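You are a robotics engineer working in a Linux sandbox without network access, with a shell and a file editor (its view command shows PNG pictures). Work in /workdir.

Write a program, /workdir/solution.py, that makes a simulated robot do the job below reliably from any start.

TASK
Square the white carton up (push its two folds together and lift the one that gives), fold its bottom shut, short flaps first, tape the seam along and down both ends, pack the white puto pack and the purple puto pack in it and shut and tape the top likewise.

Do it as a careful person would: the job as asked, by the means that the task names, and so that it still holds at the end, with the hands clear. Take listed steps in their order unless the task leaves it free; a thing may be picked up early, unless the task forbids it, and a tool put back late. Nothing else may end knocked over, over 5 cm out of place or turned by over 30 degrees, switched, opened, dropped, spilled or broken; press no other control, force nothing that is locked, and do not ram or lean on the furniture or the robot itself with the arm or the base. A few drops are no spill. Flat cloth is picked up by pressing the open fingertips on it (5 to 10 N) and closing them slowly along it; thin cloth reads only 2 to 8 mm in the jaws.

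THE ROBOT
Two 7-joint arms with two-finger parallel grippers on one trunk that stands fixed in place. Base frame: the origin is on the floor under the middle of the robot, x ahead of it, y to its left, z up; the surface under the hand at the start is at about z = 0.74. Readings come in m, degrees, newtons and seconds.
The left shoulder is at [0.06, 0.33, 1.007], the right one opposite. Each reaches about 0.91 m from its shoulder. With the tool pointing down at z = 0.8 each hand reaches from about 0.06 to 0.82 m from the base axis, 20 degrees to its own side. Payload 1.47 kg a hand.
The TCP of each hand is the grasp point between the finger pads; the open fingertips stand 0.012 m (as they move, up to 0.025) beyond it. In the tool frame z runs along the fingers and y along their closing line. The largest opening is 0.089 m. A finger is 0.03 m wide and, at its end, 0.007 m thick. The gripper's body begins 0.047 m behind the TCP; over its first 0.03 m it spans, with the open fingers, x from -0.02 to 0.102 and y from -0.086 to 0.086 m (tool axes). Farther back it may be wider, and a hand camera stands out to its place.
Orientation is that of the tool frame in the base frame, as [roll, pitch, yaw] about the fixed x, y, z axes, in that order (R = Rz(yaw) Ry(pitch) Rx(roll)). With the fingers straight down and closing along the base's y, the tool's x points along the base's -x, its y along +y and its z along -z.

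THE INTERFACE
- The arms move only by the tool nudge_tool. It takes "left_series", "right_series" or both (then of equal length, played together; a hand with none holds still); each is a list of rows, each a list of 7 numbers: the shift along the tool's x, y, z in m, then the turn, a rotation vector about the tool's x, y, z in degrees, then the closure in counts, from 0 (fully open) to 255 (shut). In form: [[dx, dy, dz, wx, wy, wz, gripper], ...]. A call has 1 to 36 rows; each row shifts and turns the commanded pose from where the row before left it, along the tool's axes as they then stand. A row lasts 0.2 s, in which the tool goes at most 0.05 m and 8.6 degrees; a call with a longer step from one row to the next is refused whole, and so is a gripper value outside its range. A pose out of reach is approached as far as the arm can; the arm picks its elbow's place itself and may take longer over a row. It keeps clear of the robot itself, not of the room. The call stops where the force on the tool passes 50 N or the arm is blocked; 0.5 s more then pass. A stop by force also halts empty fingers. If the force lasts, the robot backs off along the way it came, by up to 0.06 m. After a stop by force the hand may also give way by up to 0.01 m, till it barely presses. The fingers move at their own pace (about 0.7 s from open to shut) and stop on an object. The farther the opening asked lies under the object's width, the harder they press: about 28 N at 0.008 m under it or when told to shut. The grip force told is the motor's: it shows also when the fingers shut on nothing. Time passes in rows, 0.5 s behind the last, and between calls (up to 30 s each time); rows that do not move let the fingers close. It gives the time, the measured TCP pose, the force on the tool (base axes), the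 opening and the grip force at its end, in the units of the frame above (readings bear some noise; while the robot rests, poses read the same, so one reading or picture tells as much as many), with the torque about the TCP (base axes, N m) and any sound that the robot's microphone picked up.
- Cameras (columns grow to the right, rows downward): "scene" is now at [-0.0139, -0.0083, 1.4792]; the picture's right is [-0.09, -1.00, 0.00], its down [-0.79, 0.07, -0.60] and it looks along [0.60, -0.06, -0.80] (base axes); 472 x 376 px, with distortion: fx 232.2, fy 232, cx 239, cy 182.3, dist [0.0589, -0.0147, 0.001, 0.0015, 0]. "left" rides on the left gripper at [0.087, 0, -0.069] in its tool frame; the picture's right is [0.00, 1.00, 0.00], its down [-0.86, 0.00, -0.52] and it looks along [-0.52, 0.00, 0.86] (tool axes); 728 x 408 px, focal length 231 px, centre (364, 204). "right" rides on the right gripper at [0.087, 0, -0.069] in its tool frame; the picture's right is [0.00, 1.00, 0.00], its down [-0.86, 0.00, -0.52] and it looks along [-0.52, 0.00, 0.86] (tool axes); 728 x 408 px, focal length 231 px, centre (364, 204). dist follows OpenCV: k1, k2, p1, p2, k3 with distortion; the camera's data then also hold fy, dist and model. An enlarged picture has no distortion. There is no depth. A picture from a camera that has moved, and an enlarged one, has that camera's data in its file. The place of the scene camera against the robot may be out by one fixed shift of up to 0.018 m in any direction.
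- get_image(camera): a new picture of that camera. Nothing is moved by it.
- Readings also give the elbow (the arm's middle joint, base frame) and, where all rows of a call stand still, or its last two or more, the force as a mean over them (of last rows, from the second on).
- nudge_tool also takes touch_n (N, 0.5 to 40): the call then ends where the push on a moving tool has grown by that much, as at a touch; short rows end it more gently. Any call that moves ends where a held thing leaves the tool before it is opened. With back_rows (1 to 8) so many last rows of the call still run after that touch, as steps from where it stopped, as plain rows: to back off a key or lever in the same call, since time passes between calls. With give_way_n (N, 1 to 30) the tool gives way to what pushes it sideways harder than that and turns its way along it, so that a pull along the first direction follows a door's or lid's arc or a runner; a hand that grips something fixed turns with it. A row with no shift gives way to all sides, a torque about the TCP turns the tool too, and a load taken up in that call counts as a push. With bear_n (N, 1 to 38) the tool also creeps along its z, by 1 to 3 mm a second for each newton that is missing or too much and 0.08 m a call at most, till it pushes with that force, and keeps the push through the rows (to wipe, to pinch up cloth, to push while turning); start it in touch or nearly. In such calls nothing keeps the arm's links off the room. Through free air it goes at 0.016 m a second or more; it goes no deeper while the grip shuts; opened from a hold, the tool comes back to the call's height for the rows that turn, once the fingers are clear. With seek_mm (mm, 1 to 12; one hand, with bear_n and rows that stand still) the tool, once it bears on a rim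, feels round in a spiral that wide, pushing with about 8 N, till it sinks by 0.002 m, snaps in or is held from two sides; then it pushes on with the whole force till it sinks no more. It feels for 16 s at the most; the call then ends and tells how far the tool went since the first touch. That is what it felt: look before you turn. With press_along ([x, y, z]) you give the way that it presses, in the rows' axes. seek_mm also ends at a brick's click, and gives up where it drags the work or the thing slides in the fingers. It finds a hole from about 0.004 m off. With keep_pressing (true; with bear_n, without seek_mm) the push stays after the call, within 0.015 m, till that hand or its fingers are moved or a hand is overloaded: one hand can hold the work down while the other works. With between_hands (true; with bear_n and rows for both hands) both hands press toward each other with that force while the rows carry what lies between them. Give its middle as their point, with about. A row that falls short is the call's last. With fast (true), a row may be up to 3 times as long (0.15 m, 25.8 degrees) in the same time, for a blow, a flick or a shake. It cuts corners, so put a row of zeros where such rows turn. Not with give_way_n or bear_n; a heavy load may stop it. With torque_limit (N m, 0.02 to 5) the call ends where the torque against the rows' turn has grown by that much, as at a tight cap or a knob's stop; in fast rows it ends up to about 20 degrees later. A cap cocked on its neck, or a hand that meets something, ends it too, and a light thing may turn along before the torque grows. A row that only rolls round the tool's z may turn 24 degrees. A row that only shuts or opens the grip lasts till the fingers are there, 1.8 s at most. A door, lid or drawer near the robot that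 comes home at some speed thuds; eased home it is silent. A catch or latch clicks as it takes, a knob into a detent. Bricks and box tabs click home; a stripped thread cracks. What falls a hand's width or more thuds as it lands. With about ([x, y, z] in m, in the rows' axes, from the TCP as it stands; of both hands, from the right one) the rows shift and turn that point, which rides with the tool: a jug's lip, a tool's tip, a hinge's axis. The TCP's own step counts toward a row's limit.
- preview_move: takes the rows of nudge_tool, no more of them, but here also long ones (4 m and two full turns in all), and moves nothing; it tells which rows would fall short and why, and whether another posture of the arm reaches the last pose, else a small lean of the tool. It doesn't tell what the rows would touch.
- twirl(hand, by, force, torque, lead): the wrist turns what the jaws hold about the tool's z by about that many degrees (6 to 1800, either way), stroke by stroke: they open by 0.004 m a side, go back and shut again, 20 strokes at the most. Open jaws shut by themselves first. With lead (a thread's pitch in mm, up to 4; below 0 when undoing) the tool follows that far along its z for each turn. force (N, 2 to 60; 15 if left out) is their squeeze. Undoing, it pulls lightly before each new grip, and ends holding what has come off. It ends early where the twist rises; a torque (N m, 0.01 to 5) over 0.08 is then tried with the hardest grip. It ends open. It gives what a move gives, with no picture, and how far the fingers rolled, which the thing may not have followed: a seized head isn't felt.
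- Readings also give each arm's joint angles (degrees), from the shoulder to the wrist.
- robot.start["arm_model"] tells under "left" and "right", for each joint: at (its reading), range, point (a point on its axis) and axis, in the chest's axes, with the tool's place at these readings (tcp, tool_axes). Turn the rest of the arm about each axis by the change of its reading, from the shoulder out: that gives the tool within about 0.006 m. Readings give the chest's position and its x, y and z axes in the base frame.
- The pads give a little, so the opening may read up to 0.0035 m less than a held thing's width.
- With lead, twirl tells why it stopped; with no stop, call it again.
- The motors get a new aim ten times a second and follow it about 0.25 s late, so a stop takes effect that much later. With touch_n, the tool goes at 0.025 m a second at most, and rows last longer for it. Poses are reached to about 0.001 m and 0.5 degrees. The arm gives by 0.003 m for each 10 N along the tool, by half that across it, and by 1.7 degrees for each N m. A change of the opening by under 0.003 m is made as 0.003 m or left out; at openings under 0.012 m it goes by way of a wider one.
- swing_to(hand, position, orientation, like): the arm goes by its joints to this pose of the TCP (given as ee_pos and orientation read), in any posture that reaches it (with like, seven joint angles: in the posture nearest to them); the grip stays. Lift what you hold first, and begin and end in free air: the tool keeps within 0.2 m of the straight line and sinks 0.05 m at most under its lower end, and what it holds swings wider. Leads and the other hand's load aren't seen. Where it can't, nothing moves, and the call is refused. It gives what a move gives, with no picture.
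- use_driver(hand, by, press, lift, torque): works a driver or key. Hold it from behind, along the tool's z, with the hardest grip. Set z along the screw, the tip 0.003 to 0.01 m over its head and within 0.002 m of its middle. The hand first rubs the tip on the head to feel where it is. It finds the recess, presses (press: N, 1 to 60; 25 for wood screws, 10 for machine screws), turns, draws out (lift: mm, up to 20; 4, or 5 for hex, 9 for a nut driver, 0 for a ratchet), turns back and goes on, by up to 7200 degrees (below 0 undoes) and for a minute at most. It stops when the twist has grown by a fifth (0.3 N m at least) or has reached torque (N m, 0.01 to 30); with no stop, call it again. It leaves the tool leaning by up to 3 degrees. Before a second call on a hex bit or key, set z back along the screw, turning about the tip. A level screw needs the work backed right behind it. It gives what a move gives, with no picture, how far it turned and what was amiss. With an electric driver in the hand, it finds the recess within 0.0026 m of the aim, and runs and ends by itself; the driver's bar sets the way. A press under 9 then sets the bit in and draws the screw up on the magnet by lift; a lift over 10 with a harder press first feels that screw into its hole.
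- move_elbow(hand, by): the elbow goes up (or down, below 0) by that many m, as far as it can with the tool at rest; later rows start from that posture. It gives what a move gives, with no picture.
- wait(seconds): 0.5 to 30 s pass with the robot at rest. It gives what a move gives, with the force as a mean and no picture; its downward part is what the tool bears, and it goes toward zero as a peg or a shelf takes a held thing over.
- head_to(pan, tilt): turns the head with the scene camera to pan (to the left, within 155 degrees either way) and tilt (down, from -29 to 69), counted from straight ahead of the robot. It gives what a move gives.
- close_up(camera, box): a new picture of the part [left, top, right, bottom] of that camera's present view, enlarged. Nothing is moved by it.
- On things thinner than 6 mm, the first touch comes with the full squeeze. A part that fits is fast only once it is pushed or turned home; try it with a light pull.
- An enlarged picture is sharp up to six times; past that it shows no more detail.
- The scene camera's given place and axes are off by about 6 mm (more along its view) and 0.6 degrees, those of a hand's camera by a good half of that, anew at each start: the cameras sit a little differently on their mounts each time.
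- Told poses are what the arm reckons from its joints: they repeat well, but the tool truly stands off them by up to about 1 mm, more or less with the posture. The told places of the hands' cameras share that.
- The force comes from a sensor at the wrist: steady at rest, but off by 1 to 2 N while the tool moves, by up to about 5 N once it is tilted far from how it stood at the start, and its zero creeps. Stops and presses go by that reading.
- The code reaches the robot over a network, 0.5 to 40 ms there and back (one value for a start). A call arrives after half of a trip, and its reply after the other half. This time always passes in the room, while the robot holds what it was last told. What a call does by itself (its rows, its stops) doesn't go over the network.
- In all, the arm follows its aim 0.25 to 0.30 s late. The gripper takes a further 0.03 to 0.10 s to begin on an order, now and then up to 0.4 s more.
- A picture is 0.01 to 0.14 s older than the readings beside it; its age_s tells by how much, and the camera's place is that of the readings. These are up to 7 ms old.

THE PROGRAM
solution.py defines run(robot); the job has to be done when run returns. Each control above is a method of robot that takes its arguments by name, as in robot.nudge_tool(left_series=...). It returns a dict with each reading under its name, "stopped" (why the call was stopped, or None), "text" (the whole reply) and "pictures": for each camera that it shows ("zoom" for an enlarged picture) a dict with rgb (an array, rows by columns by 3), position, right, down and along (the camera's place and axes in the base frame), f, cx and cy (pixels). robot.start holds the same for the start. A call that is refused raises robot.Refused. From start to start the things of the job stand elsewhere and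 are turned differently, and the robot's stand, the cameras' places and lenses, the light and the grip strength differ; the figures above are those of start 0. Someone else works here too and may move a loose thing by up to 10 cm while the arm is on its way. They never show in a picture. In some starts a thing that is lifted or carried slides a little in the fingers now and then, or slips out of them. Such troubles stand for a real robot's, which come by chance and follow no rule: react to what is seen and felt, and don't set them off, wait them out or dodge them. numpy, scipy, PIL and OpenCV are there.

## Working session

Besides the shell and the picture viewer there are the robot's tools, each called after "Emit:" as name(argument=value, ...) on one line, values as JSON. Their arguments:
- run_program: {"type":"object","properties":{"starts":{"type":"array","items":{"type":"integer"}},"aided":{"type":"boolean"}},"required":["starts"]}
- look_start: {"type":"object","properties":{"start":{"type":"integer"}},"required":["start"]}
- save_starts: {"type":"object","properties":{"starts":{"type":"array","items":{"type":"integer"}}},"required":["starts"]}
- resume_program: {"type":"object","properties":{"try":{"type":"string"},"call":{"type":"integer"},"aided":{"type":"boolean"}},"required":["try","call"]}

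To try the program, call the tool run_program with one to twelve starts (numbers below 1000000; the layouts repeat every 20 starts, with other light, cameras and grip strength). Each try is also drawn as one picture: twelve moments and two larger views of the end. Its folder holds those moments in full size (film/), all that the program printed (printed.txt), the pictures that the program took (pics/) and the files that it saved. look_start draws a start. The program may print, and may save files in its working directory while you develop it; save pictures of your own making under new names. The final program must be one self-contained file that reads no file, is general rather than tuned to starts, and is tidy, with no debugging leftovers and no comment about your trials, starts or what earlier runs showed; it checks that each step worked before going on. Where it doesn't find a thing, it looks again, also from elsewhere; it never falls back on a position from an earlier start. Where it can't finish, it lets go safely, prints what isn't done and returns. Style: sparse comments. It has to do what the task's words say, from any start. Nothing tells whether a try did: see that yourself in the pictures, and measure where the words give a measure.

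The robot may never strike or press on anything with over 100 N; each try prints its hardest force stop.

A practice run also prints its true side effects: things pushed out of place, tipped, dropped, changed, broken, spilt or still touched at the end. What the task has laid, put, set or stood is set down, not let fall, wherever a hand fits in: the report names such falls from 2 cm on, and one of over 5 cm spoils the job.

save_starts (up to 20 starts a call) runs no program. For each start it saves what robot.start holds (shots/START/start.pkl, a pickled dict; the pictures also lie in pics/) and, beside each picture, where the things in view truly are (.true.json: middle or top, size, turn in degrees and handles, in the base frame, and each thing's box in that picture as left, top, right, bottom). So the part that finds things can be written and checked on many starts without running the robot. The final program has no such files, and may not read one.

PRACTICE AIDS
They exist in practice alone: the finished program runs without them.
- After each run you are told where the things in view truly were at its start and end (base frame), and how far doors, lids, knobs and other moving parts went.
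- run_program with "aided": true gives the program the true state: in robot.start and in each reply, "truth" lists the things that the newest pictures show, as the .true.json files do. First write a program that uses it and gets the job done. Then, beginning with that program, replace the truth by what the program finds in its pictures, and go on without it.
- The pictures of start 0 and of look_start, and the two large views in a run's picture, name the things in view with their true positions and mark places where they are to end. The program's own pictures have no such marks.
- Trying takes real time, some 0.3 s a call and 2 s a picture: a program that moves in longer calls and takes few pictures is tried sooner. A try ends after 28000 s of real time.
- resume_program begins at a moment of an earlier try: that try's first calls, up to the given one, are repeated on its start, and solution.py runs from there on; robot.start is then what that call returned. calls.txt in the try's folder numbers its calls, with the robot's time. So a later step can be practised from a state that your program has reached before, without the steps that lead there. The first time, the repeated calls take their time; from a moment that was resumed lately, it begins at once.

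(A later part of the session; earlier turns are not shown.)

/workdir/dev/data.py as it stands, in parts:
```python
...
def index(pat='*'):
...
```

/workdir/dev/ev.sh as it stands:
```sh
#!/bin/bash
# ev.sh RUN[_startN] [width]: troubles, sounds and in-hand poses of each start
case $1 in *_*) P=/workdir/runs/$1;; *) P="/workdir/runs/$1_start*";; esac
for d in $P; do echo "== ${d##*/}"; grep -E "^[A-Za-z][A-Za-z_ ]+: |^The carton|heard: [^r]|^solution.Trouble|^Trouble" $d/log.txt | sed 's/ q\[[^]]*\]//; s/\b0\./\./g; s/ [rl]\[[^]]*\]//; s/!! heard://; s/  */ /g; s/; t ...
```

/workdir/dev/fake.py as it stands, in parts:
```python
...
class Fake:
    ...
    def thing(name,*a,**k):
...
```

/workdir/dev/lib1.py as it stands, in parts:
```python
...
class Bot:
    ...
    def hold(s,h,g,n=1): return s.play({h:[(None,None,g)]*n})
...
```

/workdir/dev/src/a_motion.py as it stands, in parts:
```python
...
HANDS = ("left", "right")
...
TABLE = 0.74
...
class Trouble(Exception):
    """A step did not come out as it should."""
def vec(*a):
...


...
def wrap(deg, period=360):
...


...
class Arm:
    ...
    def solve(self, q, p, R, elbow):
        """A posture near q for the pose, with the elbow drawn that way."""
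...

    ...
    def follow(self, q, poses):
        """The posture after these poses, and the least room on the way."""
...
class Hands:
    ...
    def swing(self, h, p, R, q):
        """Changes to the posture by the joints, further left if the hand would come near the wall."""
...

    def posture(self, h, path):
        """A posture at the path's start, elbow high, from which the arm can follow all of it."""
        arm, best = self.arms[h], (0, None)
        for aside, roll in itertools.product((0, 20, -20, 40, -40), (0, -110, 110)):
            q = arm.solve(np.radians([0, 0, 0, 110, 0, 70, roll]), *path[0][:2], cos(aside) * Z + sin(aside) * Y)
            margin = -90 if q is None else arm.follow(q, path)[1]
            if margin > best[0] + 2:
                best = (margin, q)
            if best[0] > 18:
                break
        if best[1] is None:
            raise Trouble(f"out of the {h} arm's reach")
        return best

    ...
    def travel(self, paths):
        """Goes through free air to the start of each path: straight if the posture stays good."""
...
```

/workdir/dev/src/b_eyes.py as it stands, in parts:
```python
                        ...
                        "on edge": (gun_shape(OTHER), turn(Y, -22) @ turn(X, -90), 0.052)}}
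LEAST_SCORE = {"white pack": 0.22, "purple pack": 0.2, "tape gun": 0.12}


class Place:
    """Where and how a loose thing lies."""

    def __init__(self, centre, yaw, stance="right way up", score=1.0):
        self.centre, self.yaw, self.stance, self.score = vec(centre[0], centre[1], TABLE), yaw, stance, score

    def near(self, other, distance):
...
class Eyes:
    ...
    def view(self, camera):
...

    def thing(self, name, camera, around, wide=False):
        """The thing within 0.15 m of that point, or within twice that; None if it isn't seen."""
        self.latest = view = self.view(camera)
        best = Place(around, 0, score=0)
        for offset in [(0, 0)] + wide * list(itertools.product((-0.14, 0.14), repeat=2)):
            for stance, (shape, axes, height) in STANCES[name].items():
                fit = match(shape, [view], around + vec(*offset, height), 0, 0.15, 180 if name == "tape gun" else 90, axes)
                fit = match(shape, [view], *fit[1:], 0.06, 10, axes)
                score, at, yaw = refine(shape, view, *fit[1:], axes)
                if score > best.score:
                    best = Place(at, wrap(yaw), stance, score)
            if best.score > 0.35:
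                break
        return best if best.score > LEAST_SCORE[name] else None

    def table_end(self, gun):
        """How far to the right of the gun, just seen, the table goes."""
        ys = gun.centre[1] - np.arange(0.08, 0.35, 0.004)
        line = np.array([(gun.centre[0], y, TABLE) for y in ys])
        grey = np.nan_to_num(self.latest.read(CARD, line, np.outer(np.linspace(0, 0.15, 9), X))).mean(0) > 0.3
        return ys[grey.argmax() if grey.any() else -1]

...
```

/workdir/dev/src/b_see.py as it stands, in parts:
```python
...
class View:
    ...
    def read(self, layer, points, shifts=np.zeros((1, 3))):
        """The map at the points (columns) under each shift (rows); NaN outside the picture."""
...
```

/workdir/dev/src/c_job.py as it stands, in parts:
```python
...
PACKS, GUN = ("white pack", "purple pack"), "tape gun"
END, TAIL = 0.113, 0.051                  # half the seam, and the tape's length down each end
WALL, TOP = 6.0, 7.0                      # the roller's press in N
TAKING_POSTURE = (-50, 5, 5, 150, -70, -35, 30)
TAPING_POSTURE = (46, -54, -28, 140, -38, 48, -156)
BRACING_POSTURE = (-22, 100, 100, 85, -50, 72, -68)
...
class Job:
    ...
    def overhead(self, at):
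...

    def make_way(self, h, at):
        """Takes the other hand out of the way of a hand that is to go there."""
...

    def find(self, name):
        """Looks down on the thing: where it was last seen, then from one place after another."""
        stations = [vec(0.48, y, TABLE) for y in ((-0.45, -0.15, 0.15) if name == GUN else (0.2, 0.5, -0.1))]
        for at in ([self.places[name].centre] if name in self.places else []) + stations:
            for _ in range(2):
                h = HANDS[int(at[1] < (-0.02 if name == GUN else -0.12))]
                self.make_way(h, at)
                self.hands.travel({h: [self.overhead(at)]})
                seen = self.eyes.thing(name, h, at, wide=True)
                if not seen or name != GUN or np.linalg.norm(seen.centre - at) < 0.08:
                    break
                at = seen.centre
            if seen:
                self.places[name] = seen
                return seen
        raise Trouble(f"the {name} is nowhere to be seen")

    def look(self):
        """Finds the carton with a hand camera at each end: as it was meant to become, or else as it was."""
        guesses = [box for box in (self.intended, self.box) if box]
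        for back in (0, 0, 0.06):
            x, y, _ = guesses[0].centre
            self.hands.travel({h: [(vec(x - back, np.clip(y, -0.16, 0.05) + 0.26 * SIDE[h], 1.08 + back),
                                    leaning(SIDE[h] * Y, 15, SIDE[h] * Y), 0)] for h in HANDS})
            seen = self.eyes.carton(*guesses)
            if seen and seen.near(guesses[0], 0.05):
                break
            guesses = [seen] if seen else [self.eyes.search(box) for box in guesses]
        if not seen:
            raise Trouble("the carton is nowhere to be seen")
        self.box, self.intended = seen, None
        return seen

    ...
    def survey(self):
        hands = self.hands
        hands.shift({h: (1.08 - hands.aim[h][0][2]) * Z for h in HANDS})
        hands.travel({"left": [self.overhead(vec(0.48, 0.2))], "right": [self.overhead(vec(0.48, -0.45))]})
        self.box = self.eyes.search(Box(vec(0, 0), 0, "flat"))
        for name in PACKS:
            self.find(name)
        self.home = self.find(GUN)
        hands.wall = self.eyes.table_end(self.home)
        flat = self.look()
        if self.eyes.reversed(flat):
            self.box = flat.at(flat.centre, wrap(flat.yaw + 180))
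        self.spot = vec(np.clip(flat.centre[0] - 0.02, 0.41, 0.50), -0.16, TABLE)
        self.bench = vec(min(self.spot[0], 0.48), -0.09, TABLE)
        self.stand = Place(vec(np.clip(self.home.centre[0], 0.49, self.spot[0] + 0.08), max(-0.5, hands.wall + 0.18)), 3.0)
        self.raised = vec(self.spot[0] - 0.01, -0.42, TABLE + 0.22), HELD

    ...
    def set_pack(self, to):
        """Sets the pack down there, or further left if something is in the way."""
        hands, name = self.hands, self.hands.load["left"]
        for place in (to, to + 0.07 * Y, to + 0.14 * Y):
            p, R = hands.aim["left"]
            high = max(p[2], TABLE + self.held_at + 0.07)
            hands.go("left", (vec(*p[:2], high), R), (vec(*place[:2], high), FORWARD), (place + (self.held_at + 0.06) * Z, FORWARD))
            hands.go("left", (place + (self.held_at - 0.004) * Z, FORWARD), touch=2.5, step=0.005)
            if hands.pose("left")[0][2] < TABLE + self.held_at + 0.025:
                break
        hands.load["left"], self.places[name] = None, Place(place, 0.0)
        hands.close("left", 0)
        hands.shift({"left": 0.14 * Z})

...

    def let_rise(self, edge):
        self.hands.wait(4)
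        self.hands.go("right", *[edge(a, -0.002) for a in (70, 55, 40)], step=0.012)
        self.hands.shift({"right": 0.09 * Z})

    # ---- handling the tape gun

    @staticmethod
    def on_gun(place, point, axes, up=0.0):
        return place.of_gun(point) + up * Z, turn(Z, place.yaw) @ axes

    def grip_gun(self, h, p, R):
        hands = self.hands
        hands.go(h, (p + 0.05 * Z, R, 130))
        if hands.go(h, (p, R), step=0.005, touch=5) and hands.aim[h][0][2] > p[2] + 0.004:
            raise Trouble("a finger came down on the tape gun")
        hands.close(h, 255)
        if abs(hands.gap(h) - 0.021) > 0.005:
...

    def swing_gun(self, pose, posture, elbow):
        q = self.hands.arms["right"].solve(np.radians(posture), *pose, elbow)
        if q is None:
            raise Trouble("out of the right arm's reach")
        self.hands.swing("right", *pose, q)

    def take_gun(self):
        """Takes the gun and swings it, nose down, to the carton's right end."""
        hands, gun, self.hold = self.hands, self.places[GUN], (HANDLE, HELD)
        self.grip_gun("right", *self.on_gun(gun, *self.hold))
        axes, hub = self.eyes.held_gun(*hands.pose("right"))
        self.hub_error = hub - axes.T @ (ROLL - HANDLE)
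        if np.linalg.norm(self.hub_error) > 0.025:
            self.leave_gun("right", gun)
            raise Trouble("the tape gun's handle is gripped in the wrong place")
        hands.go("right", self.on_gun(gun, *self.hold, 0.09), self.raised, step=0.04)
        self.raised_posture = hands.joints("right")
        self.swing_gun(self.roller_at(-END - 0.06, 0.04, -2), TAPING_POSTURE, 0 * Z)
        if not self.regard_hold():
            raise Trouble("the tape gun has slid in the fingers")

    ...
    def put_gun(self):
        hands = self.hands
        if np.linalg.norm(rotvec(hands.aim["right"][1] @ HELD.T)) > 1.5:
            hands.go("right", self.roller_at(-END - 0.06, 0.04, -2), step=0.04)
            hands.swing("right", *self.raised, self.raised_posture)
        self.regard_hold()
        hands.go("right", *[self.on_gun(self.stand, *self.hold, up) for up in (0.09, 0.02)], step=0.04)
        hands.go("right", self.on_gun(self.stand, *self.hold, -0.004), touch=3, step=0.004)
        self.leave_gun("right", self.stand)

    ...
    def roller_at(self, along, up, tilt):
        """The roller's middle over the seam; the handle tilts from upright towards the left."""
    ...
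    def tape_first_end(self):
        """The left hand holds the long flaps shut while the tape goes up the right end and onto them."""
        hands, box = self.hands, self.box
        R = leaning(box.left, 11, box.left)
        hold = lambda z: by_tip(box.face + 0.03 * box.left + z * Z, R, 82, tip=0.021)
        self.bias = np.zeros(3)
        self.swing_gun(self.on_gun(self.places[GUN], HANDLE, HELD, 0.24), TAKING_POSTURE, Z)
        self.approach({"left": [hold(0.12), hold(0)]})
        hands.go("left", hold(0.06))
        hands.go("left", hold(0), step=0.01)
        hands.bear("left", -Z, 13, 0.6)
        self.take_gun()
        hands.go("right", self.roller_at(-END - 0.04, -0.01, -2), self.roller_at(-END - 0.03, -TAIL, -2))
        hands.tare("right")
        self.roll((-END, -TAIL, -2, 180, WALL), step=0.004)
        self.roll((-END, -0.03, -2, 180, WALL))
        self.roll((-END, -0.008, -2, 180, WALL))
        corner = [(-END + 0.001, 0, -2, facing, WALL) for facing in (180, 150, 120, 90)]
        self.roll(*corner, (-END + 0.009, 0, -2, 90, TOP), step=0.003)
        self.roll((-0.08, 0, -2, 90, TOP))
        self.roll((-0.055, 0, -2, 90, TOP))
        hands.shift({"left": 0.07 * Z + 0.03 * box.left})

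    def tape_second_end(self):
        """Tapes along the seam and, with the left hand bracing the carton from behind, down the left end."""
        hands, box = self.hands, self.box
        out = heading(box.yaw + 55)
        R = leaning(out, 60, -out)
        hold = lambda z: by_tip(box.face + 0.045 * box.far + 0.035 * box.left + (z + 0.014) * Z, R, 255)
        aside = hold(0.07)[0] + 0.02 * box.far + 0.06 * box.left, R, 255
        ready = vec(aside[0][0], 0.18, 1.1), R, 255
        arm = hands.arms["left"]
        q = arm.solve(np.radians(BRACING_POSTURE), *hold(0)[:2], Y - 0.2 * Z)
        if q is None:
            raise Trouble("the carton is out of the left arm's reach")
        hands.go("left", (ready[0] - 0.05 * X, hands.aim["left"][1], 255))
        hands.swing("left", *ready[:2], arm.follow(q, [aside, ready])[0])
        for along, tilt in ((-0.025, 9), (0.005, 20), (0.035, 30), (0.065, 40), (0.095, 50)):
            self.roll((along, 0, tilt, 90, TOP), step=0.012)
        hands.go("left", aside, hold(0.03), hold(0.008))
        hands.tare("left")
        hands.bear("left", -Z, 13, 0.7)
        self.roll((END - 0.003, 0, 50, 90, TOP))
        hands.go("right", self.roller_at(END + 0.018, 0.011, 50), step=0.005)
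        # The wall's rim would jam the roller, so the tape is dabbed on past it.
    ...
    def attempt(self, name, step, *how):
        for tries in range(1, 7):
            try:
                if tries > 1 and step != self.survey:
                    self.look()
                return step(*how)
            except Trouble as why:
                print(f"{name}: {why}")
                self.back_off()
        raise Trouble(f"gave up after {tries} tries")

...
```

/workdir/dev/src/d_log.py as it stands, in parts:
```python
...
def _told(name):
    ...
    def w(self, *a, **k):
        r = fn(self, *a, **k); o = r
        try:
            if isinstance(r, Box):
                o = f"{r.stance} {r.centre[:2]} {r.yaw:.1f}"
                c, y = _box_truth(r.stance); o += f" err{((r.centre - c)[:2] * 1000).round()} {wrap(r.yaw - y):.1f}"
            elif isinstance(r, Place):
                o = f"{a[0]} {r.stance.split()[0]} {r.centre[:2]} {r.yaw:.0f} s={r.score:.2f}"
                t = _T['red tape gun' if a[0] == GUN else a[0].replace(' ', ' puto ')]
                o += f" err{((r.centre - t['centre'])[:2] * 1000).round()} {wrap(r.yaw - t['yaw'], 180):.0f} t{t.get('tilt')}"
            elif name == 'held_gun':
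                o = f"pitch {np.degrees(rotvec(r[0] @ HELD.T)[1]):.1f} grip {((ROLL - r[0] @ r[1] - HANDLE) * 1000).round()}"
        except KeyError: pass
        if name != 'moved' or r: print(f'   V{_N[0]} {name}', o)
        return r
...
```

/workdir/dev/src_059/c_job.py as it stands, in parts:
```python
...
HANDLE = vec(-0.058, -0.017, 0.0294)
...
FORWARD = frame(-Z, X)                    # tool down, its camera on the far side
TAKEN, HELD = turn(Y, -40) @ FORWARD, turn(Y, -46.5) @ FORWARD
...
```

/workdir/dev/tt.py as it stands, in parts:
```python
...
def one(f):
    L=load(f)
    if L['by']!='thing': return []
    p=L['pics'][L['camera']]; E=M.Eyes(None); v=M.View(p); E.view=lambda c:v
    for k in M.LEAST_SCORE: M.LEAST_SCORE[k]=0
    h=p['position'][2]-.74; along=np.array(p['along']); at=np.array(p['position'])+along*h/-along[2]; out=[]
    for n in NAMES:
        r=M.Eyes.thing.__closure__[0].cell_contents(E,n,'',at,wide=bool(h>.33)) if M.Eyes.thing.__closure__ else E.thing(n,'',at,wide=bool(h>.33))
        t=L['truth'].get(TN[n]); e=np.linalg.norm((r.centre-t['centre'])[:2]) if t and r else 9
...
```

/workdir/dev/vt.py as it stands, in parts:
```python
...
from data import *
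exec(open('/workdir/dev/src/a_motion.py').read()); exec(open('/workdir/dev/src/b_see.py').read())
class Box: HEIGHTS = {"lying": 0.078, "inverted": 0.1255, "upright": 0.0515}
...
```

View /workdir/dev/m.png

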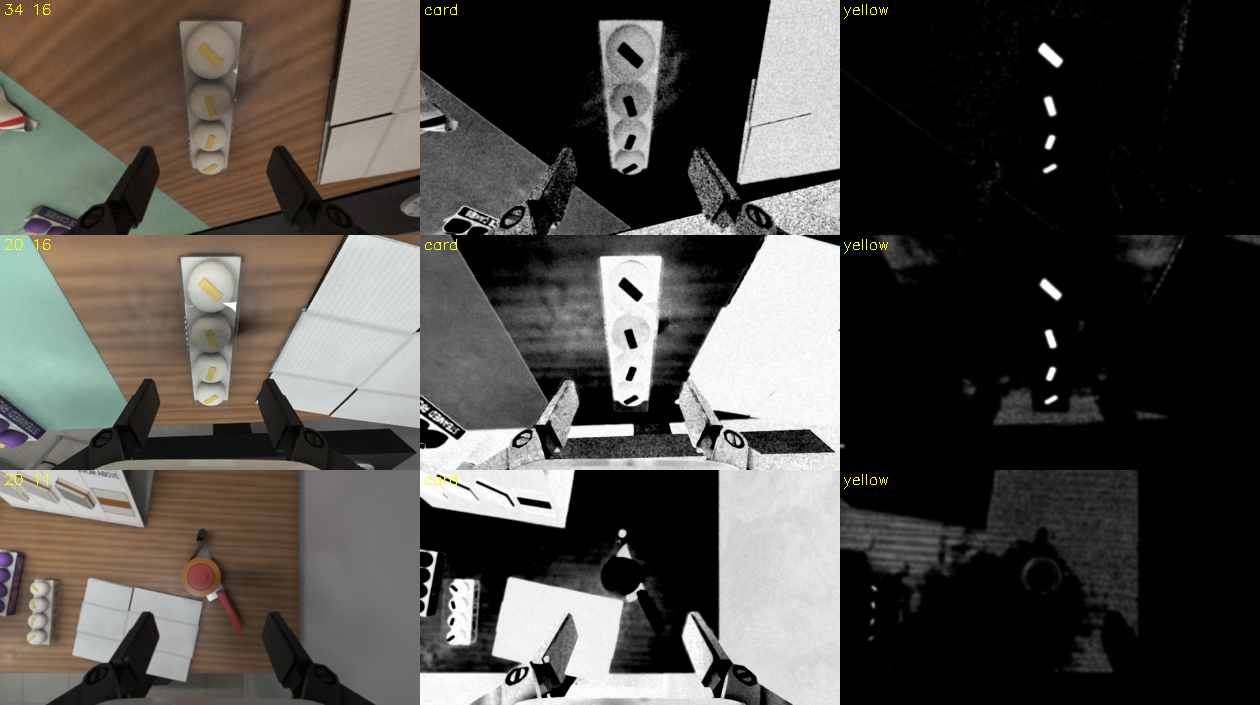

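```bash
cd /workdir && python3 - <<'E'
p='dev/src/a_motion.py'; s=open(p).read()
s=s.replace('''    def posture(self, h, path):''','''    def adopt(self, h, posture, *poses, elbow=np.zeros(3)):
        """Swings to the last pose so that going back through them leads to that posture at the first."""
        q = self.arms[h].solve(np.radians(posture), *poses[0][:2], elbow)
        if q is None:
            raise Trouble(f"out of the {h} arm's reach")
        self.swing(h, *poses[-1][:2], self.arms[h].follow(q, poses)[0])

    def posture(self, h, path):''')
open(p,'w').write(s)

p='dev/src/b_eyes.py'; s=open(p).read()
s=s.replace('''LEAST_SCORE = {"white pack": 0.22, "purple pack": 0.2, "tape gun": 0.12}\n''','')
s=s.replace('''score=1.0):
        self.centre, self.yaw, self.stance, self.score = vec(centre[0], centre[1], TABLE), yaw, stance, score
''','''score=1.0, view=None):
        self.centre, self.yaw, self.stance = vec(centre[0], centre[1], TABLE), yaw, stance
        self.score, self.view = score, view
''')
s=s.replace("self.latest = view = self.view(camera)","view = self.view(camera)")
s=s.replace("best = Place(at, wrap(yaw), stance, score)","best = Place(at, wrap(yaw), stance, score, view)")
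s=s.replace("if best.score > 0.35:","if best.score > 0.42:").replace("best.score > LEAST_SCORE[name]","best.score > 0.11")
s=s.replace('''    def table_end(self, gun):
        """How far to the right of the gun, just seen, the table goes."""''','''    @staticmethod
    def table_end(gun):
        """How far the table goes to the right of the gun."""''').replace("self.latest.read","gun.view.read")
open(p,'w').write(s)

p='dev/src/c_job.py'; s=open(p).read()
s=s.replace("TAKING_POSTURE = (-50, 5, 5, 150, -70, -35, 30)","TAKING_POSTURE = (-30, 14, 2, 143, 130, 27, -157)")
a=s.index("        for at in ([self.places[name].centre]"); b=s.index("    def look(self):")
s=s[:a]+'''        sightings = []
        for at in ([self.places[name].centre] if name in self.places else []) + stations:
            for _ in range(2):
                h = HANDS[int(at[1] < (-0.02 if name == GUN else -0.12))]
                self.make_way(h, at)
                self.hands.travel({h: [self.overhead(at)]})
                seen = self.eyes.thing(name, h, at, wide=True)
                if not seen or name != GUN or np.linalg.norm(seen.centre - at) < 0.08:
                    break
                at = seen.centre
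            sightings += [seen] * bool(seen)
            if seen and seen.score > 0.3:
                break
        if not sightings:
            raise Trouble(f"the {name} is nowhere to be seen")
        self.places[name] = max(sightings, key=lambda place: place.score)
        return self.places[name]

'''+s[b:]
s=s.replace("self.raised = vec(self.spot[0] - 0.01, -0.42, TABLE + 0.22), HELD","self.raised = vec(self.spot[0] + 0.01, -0.38, TABLE + 0.33), HELD")
s=s.replace("high = max(p[2], TABLE + self.held_at + 0.07)","high = max(p[2], TABLE + self.held_at + 0.1)")
s=s.replace("(place + (self.held_at - 0.004) * Z, FORWARD), touch=2.5, step=0.005)","(place + (self.held_at - 0.003) * Z, FORWARD), touch=7, step=0.005)")
s=s.replace("self.on_gun(self.stand, *self.hold, -0.004), touch=3, step=0.004)","self.on_gun(self.stand, *self.hold, -0.003), touch=7, step=0.005)")
a=s.index("    def swing_gun("); b=s.index("    def take_gun(")
s=s[:a]+s[b:]
s=s.replace("self.swing_gun(self.roller_at(-END - 0.06, 0.04, -2), TAPING_POSTURE, 0 * Z)",'hands.adopt("right", TAPING_POSTURE, self.roller_at(-END - 0.06, 0.04, -2))')
s=s.replace("self.swing_gun(self.on_gun(self.places[GUN], HANDLE, HELD, 0.24), TAKING_POSTURE, Z)",
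 'hands.adopt("right", TAKING_POSTURE, *[self.on_gun(self.places[GUN], HANDLE, HELD, up) for up in (0, 0.3)])')
s=s.replace('''        arm = hands.arms["left"]
        q = arm.solve(np.radians(BRACING_POSTURE), *hold(0)[:2], Y - 0.2 * Z)
        if q is None:
            raise Trouble("the carton is out of the left arm's reach")
''','').replace('hands.swing("left", *ready[:2], arm.follow(q, [aside, ready])[0])','hands.adopt("left", BRACING_POSTURE, hold(0), aside, ready, elbow=Y - 0.2 * Z)')
s=s.replace("for tries in range(1, 7):","for tries in range(1, 11):")
open(p,'w').write(s)

p='dev/src/d_log.py'; s=open(p).read()
s=s.replace("r = fn(self, *a, **k); o = r","r = fn(*a, **k) if name == 'table_end' else fn(self, *a, **k); o = r")
open(p,'w').write(s)
p='dev/tt.py'; s=open(p).read()
s=s.replace("    for k in M.LEAST_SCORE: M.LEAST_SCORE[k]=0\n","")
open(p,'w').write(s)
E
cp dev/exp_whole.py dev/exp.py; dev/build.sh && python3 dev/fake.py 3 7 10 15 0 5; grep -E "adopt|tape_first|grip_gun|take_gun|put_gun" /tmp/fake7.txt | grep "q\[" | cut -c1-120 | head -12; grep -E "left the tool" runs/061_start27/log.txt | grep -E "^[0-9]" | cut -c1-150;  grep -E "thing tape" runs/061_start27/log.txt | cut -c1-100
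```

```text
3 661s 25 swings  []
7 651s 22 swings  []
10 648s 22 swings  []
15 658s 23 swings  []
0 665s 24 swings  []
5 667s 25 swings  []
245 tape_first_end:1185 SW r[0.521 -0.475 1.0695] F[0 0 0] q[-34 -25 12 140 51 29 -62]  
257 take_gun:1130 r[0.5098 -0.38 1.07 ] F[0 0 0] q[-30 -35 23 148 47 23 -42]  
261 take_gun:1132 SW r[0.5004 -0.3734 1.1553] F[0 0 0] q[ 42 -48 -36 135 -41 45 -155]  
319 put_gun:1145 r[0.5004 -0.3734 1.1552] F[0 0 0] q[ 38 -46 -34 136 -37 43 -158]  
323 put_gun:1146 SW r[0.5098 -0.38 1.07 ] F[0 0 0] q[-30 -35 23 148 47 23 -42]  
325 put_gun:1148 r[0.521 -0.475 0.7894] F[0 0 0] q[-11 14 -9 139 134 25 -151]  
542 tape_first_end:1185 SW r[0.521 -0.475 1.0695] F[0 0 0] q[-34 -25 12 140 51 29 -62]  
554 take_gun:1130 r[0.5098 -0.38 1.07 ] F[0 0 0] q[-30 -35 23 148 47 23 -42]  
558 take_gun:1132 SW r[0.5004 -0.3734 1.0813] F[0 0 0] q[ 39 -47 -41 146 -47 34 -152]  
616 put_gun:1145 r[0.5004 -0.3734 1.0812] F[0 0 0] q[ 36 -45 -39 146 -44 32 -155]  
620 put_gun:1146 SW r[0.5098 -0.38 1.07 ] F[0 0 0] q[-30 -35 23 148 47 23 -42]  
623 put_gun:1148 r[0.521 -0.475 0.7894] F[0 0 0] q[-11 14 -9 139 134 25 -151]  
397 take_gun:1124 r[0.506 -0.448 0.912] F[0.3 -0.2 -0.5] q[-50 -0 12 151 -71 -29 40] row 6 (right hand): the held thing left the tool 
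539 take_gun:1124 r[0.492 -0.423 0.955] F[0.3 -0.3 0.4] q[-50 -11 14 149 -91 -28 66] row 6 (right hand): the held thing left the tool 
580 take_gun:1124 r[0.492 -0.432 0.934] F[0.1 -0.5 -0.2] q[-32 -9 -3 155 -72 -24 47] row 6 (right hand): the held thing left the tool 
650 free_hand:1259 r[0.489 -0.421 1.145] F[0 0.2 -0.5] !! heard: thud row 14 (right hand): the held thing left the tool 
   V6 thing tape gun right [ 0.579 -0.457] 16 s=0.52 err[1. 2.] -0 t0
   V7 thing tape gun right [ 0.578 -0.458] 16 s=0.51 err[0. 1.] -0 t0
   V11 thing tape gun right [ 0.578 -0.458] 16 s=0.51 err[0. 1.] -0 t0
   V12 thing tape gun right [ 0.578 -0.453] 3 s=0.52 err[0. 0.] 0 t0
   V55 thing tape gun right [ 0.578 -0.452] 3 s=0.52 err[-0.  1.] 0 t0
   V70 thing tape gun right [ 0.579 -0.456] 4 s=0.53 err[0. 1.] -0 t0
   V78 thing tape gun right [ 0.594 -0.49 ] 7 s=0.55 err[1. 1.] -0 t0
   V79 thing tape gun right [ 0.577 -0.454] 3 s=0.51 err[0. 0.] -0 t0
   V88 thing tape gun right [ 0.579 -0.454] 3 s=0.54 err[-0.  1.] -0 t0
   V102 thing tape gun right [ 0.557 -0.457] -8 s=0.37 err[0. 1.] -0 t0
   V110 thing tape gun right [ 0.537 -0.47 ] -5 s=0.42 err[-0.  1.] -1 t0
   V111 thing tape gun right [ 0.579 -0.453] 3 s=0.53 err[0. 1.] -0 t0
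```

Emit:
run_program(starts=[20,27,25,34], aided=true)

```text
start 20: the program ran to its end; ended at 619 s after 450 calls; force stops 0; side effects: none; picture: runs/064_start20/film.png
truly, at the start (base frame, m): white carton middle [0.485, -0.153, 0.741], turned -102.0 degrees; white puto pack middle [0.525, 0.056, 0.762], turned -4.0 degrees; white carton inside top [0.442, -0.143, 0.818], turned -102.0 degrees; purple puto pack middle [0.614, 0.177, 0.762], turned -11.0 degrees; white carton back top flap middle [0.539, -0.318, 0.75], turned to 0.0 degrees (shut 90.0, open 0.0); white carton front top flap middle [0.571, -0.171, 0.741], turned to 0.0 degrees (shut 90.0, open 0.0); white carton left top flap middle [0.575, -0.136, 0.748], turned to 0.0 degrees (shut 90.0, open 0.0); white carton back wall middle [0.453, -0.299, 0.75], turned to 178.0 degrees (shut 90.0, open 0.0); red tape gun middle [0.6, -0.454, 0.769], turned 28.0 degrees; white carton left wall middle [0.493, -0.118, 0.748], turned to 2.0 degrees (shut 90.0, open 0.0); white carton back bottom flap middle [0.368, -0.281, 0.75], turned to 0.0 degrees (shut 90.0, open 0.0); white carton front bottom flap middle [0.399, -0.134, 0.741], turned to 0.0 degrees (shut 90.0, open 0.0); white carton left bottom flap middle [0.41, -0.1, 0.748], turned to 0.0 degrees (shut 90.0, open 0.0); carton leaflet middle [0.916, -0.057, 0.873], turned -100.0 degrees; steamer cloth middle [0.872, 0.315, 0.767], its own corners [[0.794, 0.368, 0.743], [0.761, 0.264, 0.742], [0.906, 0.244, 0.74], [0.9, 0.453, 0.787]], 25% lying open
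truly, at the end (base frame, m): white carton middle [0.45, -0.09, 0.895], turned -90.0 degrees; white puto pack middle [0.423, 0.34, 0.762], turned 0.0 degrees; purple puto pack middle [0.422, 0.48, 0.762], turned 0.0 degrees; white carton front top flap middle [0.362, -0.09, 0.894], turned to 0.5 degrees (shut 90.0, open 0.0); white carton right top flap middle [0.366, -0.202, 0.818], turned to -0.0 degrees (shut 90.0, open 0.0); white carton right wall middle [0.45, -0.202, 0.818], turned to 89.9 degrees (shut 90.0, open 0.0); white carton left top flap middle [0.365, 0.021, 0.818], turned to -0.0 degrees (shut 90.0, open 0.0); white carton left wall middle [0.45, 0.021, 0.818], turned to 89.9 degrees (shut 90.0, open 0.0); white carton front bottom flap middle [0.5, -0.09, 0.857], turned to 90.1 degrees (shut 90.0, open 0.0); red tape gun middle [0.526, -0.499, 0.769], turned 3.0 degrees
truly, parts that move: white carton back top flap turns from 90 (shut) to 0 (open) degrees: 0 at the start, -0.4 to 3.2 on the way, 1.2 at the end; white carton front top flap turns from 90 (shut) to 0 (open) degrees: 0 at the start, -1.7 to 1.2 on the way, 0.5 at the end; white carton left top flap turns from 90 (shut) to 0 (open) degrees: 0 at the start, 0 to 0 on the way, -0 at the end; white carton back wall turns from 90 (shut) to 0 (open) degrees: 178 at the start, 45.1 to 178 on the way, 90.1 at the end; white carton left wall turns from 90 (shut) to 0 (open) degrees: 2 at the start, 2 to 134.9 on the way, 89.9 at the end; white carton back bottom flap turns from 90 (shut) to 0 (open) degrees: 0 at the start, 0 to 90.3 on the way, 90.2 at the end; white carton front bottom flap turns from 90 (shut) to 0 (open) degrees: 0 at the start, 0 to 90.3 on the way, 90.1 at the end;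 white carton left bottom flap turns from 90 (shut) to 0 (open) degrees: 0 at the start, 0 to 116.2 on the way, 89.9 at the end

start 27: the program ran to its end; ended at 844 s after 501 calls; force stops 0; side effects: none; picture: runs/064_start27/film.png
truly, at the start (base frame, m): white puto pack middle [0.481, 0.16, 0.762], turned 176.0 degrees; white carton inside top [0.494, -0.036, 0.818], turned -103.0 degrees; purple puto pack middle [0.483, 0.319, 0.762], turned -67.0 degrees; white carton back bottom flap middle [0.417, -0.172, 0.75], turned to 0.0 degrees (shut 90.0, open 0.0); white carton back wall middle [0.503, -0.192, 0.75], turned to 178.0 degrees (shut 90.0, open 0.0); white carton front bottom flap middle [0.452, -0.026, 0.741], turned to 0.0 degrees (shut 90.0, open 0.0); white carton left bottom flap middle [0.463, 0.008, 0.748], turned to 0.0 degrees (shut 90.0, open 0.0); white carton left wall middle [0.545, -0.012, 0.748], turned to 2.0 degrees (shut 90.0, open 0.0); white carton back top flap middle [0.588, -0.212, 0.75], turned to 0.0 degrees (shut 90.0, open 0.0); white carton front top flap middle [0.623, -0.066, 0.741], turned to 0.0 degrees (shut 90.0, open 0.0); white carton left top flap middle [0.627, -0.031, 0.748], turned to 0.0 degrees (shut 90.0, open 0.0); red tape gun middle [0.578, -0.459, 0.769], turned 16.0 degrees
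truly, at the end (base frame, m): white carton middle [0.579, -0.161, 0.791], turned -90.0 degrees; red tape gun middle [0.579, -0.458, 0.769], turned 15.0 degrees; white carton left top flap middle [0.502, -0.087, 0.838], turned to 89.9 degrees (shut 90.0, open 0.0); white carton right top flap middle [0.502, -0.235, 0.838], turned to 89.9 degrees (shut 90.0, open 0.0); white carton left wall middle [0.502, -0.049, 0.791], turned to 89.9 degrees (shut 90.0, open 0.0); white carton right wall middle [0.502, -0.273, 0.791], turned to 89.9 degrees (shut 90.0, open 0.0); white carton back top flap middle [0.463, -0.161, 0.841], turned to 90.1 degrees (shut 90.0, open 0.0); white carton front top flap middle [0.541, -0.161, 0.841], turned to 90.3 degrees (shut 90.0, open 0.0); white carton back wall middle [0.425, -0.161, 0.791], turned to 90.1 degrees (shut 90.0, open 0.0); carton leaflet middle [0.835, 0.035, 0.873], turned -92.0 degrees
truly, parts that move: white carton back bottom flap turns from 90 (shut) to 0 (open) degrees: 0 at the start, -1.5 to 90.3 on the way, 90 at the end; white carton back wall turns from 90 (shut) to 0 (open) degrees: 178 at the start, 45.1 to 178 on the way, 90.1 at the end; white carton front bottom flap turns from 90 (shut) to 0 (open) degrees: 0 at the start, -1.5 to 90.3 on the way, 90 at the end; white carton left bottom flap turns from 90 (shut) to 0 (open) degrees: 0 at the start, 0 to 114.1 on the way, 89.7 at the end; white carton left wall turns from 90 (shut) to 0 (open) degrees: 2 at the start, 2 to 134.9 on the way, 89.9 at the end; white carton back top flap turns from 90 (shut) to 0 (open) degrees: 0 at the start, -3 to 90.3 on the way, 90.1 at the end; white carton front top flap turns from 90 (shut) to 0 (open) degrees: 0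 at the start, -1.7 to 90.3 on the way, 90.3 at the end; white carton left top flap turns from 90 (shut) to 0 (open) degrees: 0 at the start, 0 to 115.1 on the way, 89.9 at the end

start 25: the program ran to its end; ended at 848 s after 506 calls; force stops 0; side effects: none; picture: runs/064_start25/film.png
truly, at the start (base frame, m): white carton middle [0.361, -0.173, 0.741], turned -100.0 degrees; white puto pack middle [0.523, 0.027, 0.762], turned -173.0 degrees; white carton inside top [0.317, -0.165, 0.818], turned -100.0 degrees; purple puto pack middle [0.358, 0.167, 0.762], turned -153.0 degrees; white carton back wall middle [0.336, -0.32, 0.75], turned to 178.0 degrees (shut 90.0, open 0.0); white carton back top flap middle [0.423, -0.335, 0.75], turned to 0.0 degrees (shut 90.0, open 0.0); white carton front top flap middle [0.448, -0.188, 0.741], turned to 0.0 degrees (shut 90.0, open 0.0); white carton left wall middle [0.367, -0.138, 0.748], turned to 2.0 degrees (shut 90.0, open 0.0); white carton left top flap middle [0.451, -0.153, 0.748], turned to 0.0 degrees (shut 90.0, open 0.0); white carton back bottom flap middle [0.249, -0.306, 0.75], turned to 0.0 degrees (shut 90.0, open 0.0); white carton front bottom flap middle [0.275, -0.158, 0.741], turned to 0.0 degrees (shut 90.0, open 0.0); white carton left bottom flap middle [0.284, -0.124, 0.748], turned to 0.0 degrees (shut 90.0, open 0.0); carton leaflet middle [0.747, -0.157, 0.873], turned -89.0 degrees
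truly, at the end (base frame, m): white carton middle [0.489, -0.16, 0.791], turned -89.0 degrees; red tape gun middle [0.473, -0.61, 0.769], turned 21.0 degrees; white carton left top flap middle [0.412, -0.088, 0.838], turned to 89.9 degrees (shut 90.0, open 0.0); white carton left wall middle [0.412, -0.049, 0.791], turned to 89.9 degrees (shut 90.0, open 0.0); white carton back top flap middle [0.374, -0.162, 0.841], turned to 90.1 degrees (shut 90.0, open 0.0); white carton front top flap middle [0.451, -0.161, 0.841], turned to 90.3 degrees (shut 90.0, open 0.0); white carton back wall middle [0.336, -0.162, 0.791], turned to 90.1 degrees (shut 90.0, open 0.0); white carton right top flap middle [0.413, -0.235, 0.838], turned to 89.9 degrees (shut 90.0, open 0.0); white carton right wall middle [0.414, -0.273, 0.791], turned to 89.9 degrees (shut 90.0, open 0.0)
truly, parts that move: white carton back wall turns from 90 (shut) to 0 (open) degrees: 178 at the start, 45.1 to 178 on the way, 90.1 at the end; white carton back top flap turns from 90 (shut) to 0 (open) degrees: 0 at the start, -3.2 to 90.3 on the way, 90.1 at the end; white carton front top flap turns from 90 (shut) to 0 (open) degrees: 0 at the start, -1.8 to 90.3 on the way, 90.3 at the end; white carton left wall turns from 90 (shut) to 0 (open) degrees: 2 at the start, 2 to 134.9 on the way, 89.9 at the end; white carton left top flap turns from 90 (shut) to 0 (open) degrees: 0 at the start, 0 to 114.8 on the way, 89.9 at the end; white carton back bottom flap turns from 90 (shut) to 0 (open) degrees: 0 at the start, 0 to 90.3 on the way, 90 at the end; white carton front bottom flap turns from 90 (shut) to 0 (open) degrees: 0 at the start, 0 to 90.3 on the way, 90 at the end; white carton left bottom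 flap turns from 90 (shut) to 0 (open) degrees: 0 at the start, 0 to 114 on the way, 89.7 at the end

start 34: the program ran to its end; ended at 838 s after 483 calls; force stops 0; side effects: none; picture: runs/064_start34/film.png
truly, at the start (base frame, m): white puto pack middle [0.502, -0.014, 0.762], turned -31.0 degrees; white carton inside top [0.319, -0.3, 0.818], turned -16.0 degrees; purple puto pack middle [0.39, 0.118, 0.762], turned -1.0 degrees; white carton back bottom flap middle [0.451, -0.383, 0.75], turned to 0.0 degrees (shut 90.0, open 0.0); white carton back wall middle [0.476, -0.299, 0.75], turned to 178.0 degrees (shut 90.0, open 0.0); white carton front bottom flap middle [0.307, -0.342, 0.741], turned to 0.0 degrees (shut 90.0, open 0.0); red tape gun middle [0.383, -0.612, 0.769], turned 16.0 degrees; white carton back top flap middle [0.5, -0.215, 0.75], turned to 0.0 degrees (shut 90.0, open 0.0); white carton left bottom flap middle [0.274, -0.329, 0.748], turned to 0.0 degrees (shut 90.0, open 0.0); white carton left wall middle [0.298, -0.247, 0.748], turned to 2.0 degrees (shut 90.0, open 0.0); white carton front top flap middle [0.356, -0.173, 0.741], turned to 0.0 degrees (shut 90.0, open 0.0); white carton left top flap middle [0.322, -0.166, 0.748], turned to 0.0 degrees (shut 90.0, open 0.0); carton leaflet middle [0.761, -0.111, 0.873], turned -102.0 degrees
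truly, at the end (base frame, m): white carton middle [0.49, -0.16, 0.791], turned -90.0 degrees; red tape gun middle [0.384, -0.614, 0.769], turned 14.0 degrees; white carton left top flap middle [0.414, -0.086, 0.838], turned to 89.9 degrees (shut 90.0, open 0.0); white carton left wall middle [0.414, -0.048, 0.791], turned to 89.9 degrees (shut 90.0, open 0.0); white carton back top flap middle [0.375, -0.159, 0.841], turned to 90.1 degrees (shut 90.0, open 0.0); white carton front top flap middle [0.452, -0.159, 0.841], turned to 90.3 degrees (shut 90.0, open 0.0); white carton back wall middle [0.337, -0.159, 0.791], turned to 90.1 degrees (shut 90.0, open 0.0); white carton right top flap middle [0.413, -0.233, 0.838], turned to 89.9 degrees (shut 90.0, open 0.0); white carton right wall middle [0.412, -0.271, 0.791], turned to 89.9 degrees (shut 90.0, open 0.0)
truly, parts that move: white carton back bottom flap turns from 90 (shut) to 0 (open) degrees: 0 at the start, 0 to 90.3 on the way, 90 at the end; white carton back wall turns from 90 (shut) to 0 (open) degrees: 178 at the start, 45.2 to 178 on the way, 90.1 at the end; white carton front bottom flap turns from 90 (shut) to 0 (open) degrees: 0 at the start, 0 to 90.3 on the way, 90 at the end; white carton back top flap turns from 90 (shut) to 0 (open) degrees: 0 at the start, -2.7 to 90.3 on the way, 90.1 at the end; white carton left bottom flap turns from 90 (shut) to 0 (open) degrees: 0 at the start, 0 to 120.2 on the way, 89.7 at the end; white carton left wall turns from 90 (shut) to 0 (open) degrees: 2 at the start, 2 to 134.8 on the way, 89.9 at the end; white carton front top flap turns from 90 (shut) to 0 (open) degrees: 0 at the start, -1.6 to 90.3 on the way, 90.3 at the end; white carton left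 top flap turns from 90 (shut) to 0 (open) degrees: 0 at the start, 0 to 114 on the way, 89.9 at the end
```

```bash
cd /workdir; dev/ev.sh 064 100
```

```text
== 064_start20
404 tape_second_end:1229 F[.8 5.9 1.7] snap ;turn it on its side: the carton slipped from the hands;turn it on its side: the carton is nowhere to be seen;turn it on its side: the carton is nowhere to be seen;turn it on its side: the carton is nowhere to be seen;turn it on its side: the carton is nowhere to be seen;turn it on its side: the carton is nowhere to be seen;turn it on its side: the carton is nowhere to be seen;turn it on its side: the carton is nowhere to be seen;turn it on its side: the carton is nowhere to be seen;turn it on its side: the carton is nowhere to be seen;Not done: turn it on its side (gave up after 10 tries), nor the steps after it.;
== 064_start25
403 tape_second_end:1229 F[.8 6.8 .4] snap ;pack the purple pack: a finger came down on the purple pack;793 roll:1172 F[.4 5.8 2.8] snap, rip ;794 tape_second_end:1229 F[1.4 8.2 2.6] snap ;The carton is squared, packed, shut and taped.;
== 064_start27
set the white pack aside: (left hand): the held thing left the tool;413 tape_second_end:1229 F[.3 5.6 .8] snap ;tape the bottom: the left arm can't swing there: it found no way there; nothing moved;730 roll:1172 F[-.3 -5.3 -.8] snap, rip ;787 tape_second_end:1229 F[.1 5.3 -.1] snap ;The carton is squared, packed, shut and taped.;
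== 064_start34
414 tape_second_end:1229 F[.6 5.4 -.2] snap ;779 roll:1172 F[-.2 5.8 1 ] snap, rip ;780 tape_second_end:1229 F[.5 6.1 -.1] snap ;The carton is squared, packed, shut and taped.;
```

```bash
cd /workdir && grep -E "^   V" runs/064_start20/log.txt | sed 's/  */ /g; s/\b0\./\./g' | cut -c1-100 | sed -n 24,45p | tr '\n' ';'; echo; grep -B6 -A3 -E "^set the white|^tape the bottom" runs/064_start27/log.txt | sed 's/  */ /g; s/\b0\./\./g' | cut -c1-170; grep -E "inside" runs/064_start*/log.txt
```

```text
 V52 flap 50; V52 taped False; V53 thing tape gun right [ .528 -.5 ] 3 s=.45 err[ 3. -1.] 0 t0; V59 carton inverted [ .448 -.161] .1 err[-3. -1.] .1; V63 held_gun pitch .0 grip [-3. -1. -2.]; V64 held_gun pitch -.5 grip [-3. 1. -3.]; V65 held_gun pitch -1.0 grip [-4. -1. -2.]; V68 carton inverted [ .449 -.162] .3 err[-2. -.] -.0; V68 taped True; V69 thing tape gun right [ .529 -.5 ] 3 s=.46 err[ 3. -1.] -0 t0; V75 carton inverted [ .417 -.075] 1.8 err[-33. 15.] 1.8; V78 carton None; V81 search inverted [ .42 -.082] .2 err[-30. 8.] .2; V84 carton None; V87 search inverted [ .42 -.075] 6.0 err[-30. 15.] 6.0; V90 carton None; V93 search inverted [ .42 -.076] 4.0 err[-30. 15.] 4.0; V96 carton None; V99 search inverted [ .42 -.074] 6.0 err[-30. 17.] 6.0; V102 carton None; V105 search inverted [ .42 -.074] 6.0 err[-30. 17.] 6.0; V108 carton None;
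76 take_pack:756 l[.475 .161 .841] F[0 0 .6] q[12 7 10 132 -2 42 20] 
 V18 thing white pack right [.476 .161] -3 s=.30 err[-5. 1.] 1 t0
77 take_pack:767 l[.476 .161 .814] F[-.1 .1 -1 ] 
80 take_pack:768 l[.476 .161 .77 ] F[.1 0 -.2] 
81 take_pack:770 l[.476 .161 .771] F[.1 -.2 -.2] 
82 set_pack:781 l[.473 .187 .871] F[-.1 -.3 -.4] row 6 (left hand): the held thing left the tool 
set the white pack aside: stopped in row 6 (left hand): the held thing left the tool; the commanded pose is now the measured one
84 free_hand:1267 l[.472 .188 .901] F[-.4 0 -.5] 
85 free_hand:1268 l[.472 .188 1.069] F[.2 .6 -.7] 
88 look:710 l[.52 .141 1.08 ] F[0 .1 -.8] q[ 7 -0 8 101 15 76 103] r[.519 -.38 1.08 ] F[0 -.2 0 ] q[-26 -1 12 100 15 85 74] 
--
429 put_gun:1148 r[.519 -.474 .789] F[-.3 -.1 .7] q[-13 14 -8 141 138 30 -156] 
431 put_gun:1149 r[.52 -.474 .77 ] F[.7 .5 7.5] e[1 1 4] 
433 leave_gun:1030 r[.52 -.474 .77 ] F[.8 .1 6.4] e[1 1 4] 
434 leave_gun:1031 r[.481 -.476 .808] F[.3 -.2 4.6] 
437 leave_gun:1032 r[.481 -.476 1.028] F[-.1 -.1 4.5] 
437 look:710 SW l[.577 .18 1.1 ] F[.5 -.2 .2] q[-37 73 99 57 -17 109 -81] 
tape the bottom: the left arm can't swing there: it found no way there; nothing moved
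438 free_hand:1267 r[.458 -.477 1.047] F[.1 -.2 4.6] 
439 free_hand:1268 r[.458 -.477 1.07 ] F[-.4 -.2 4.6] 
444 look:710 SW l[.5 .1 1.079] F[0 -.2 .2] q[ 5 -2 16 103 15 74 107] 
runs/064_start25/log.txt:   V87 inside True
runs/064_start25/log.txt:   V102 inside True
runs/064_start27/log.txt:   V94 inside True
runs/064_start27/log.txt:   V103 inside True
runs/064_start34/log.txt:   V87 inside True
runs/064_start34/log.txt:   V96 inside True
```

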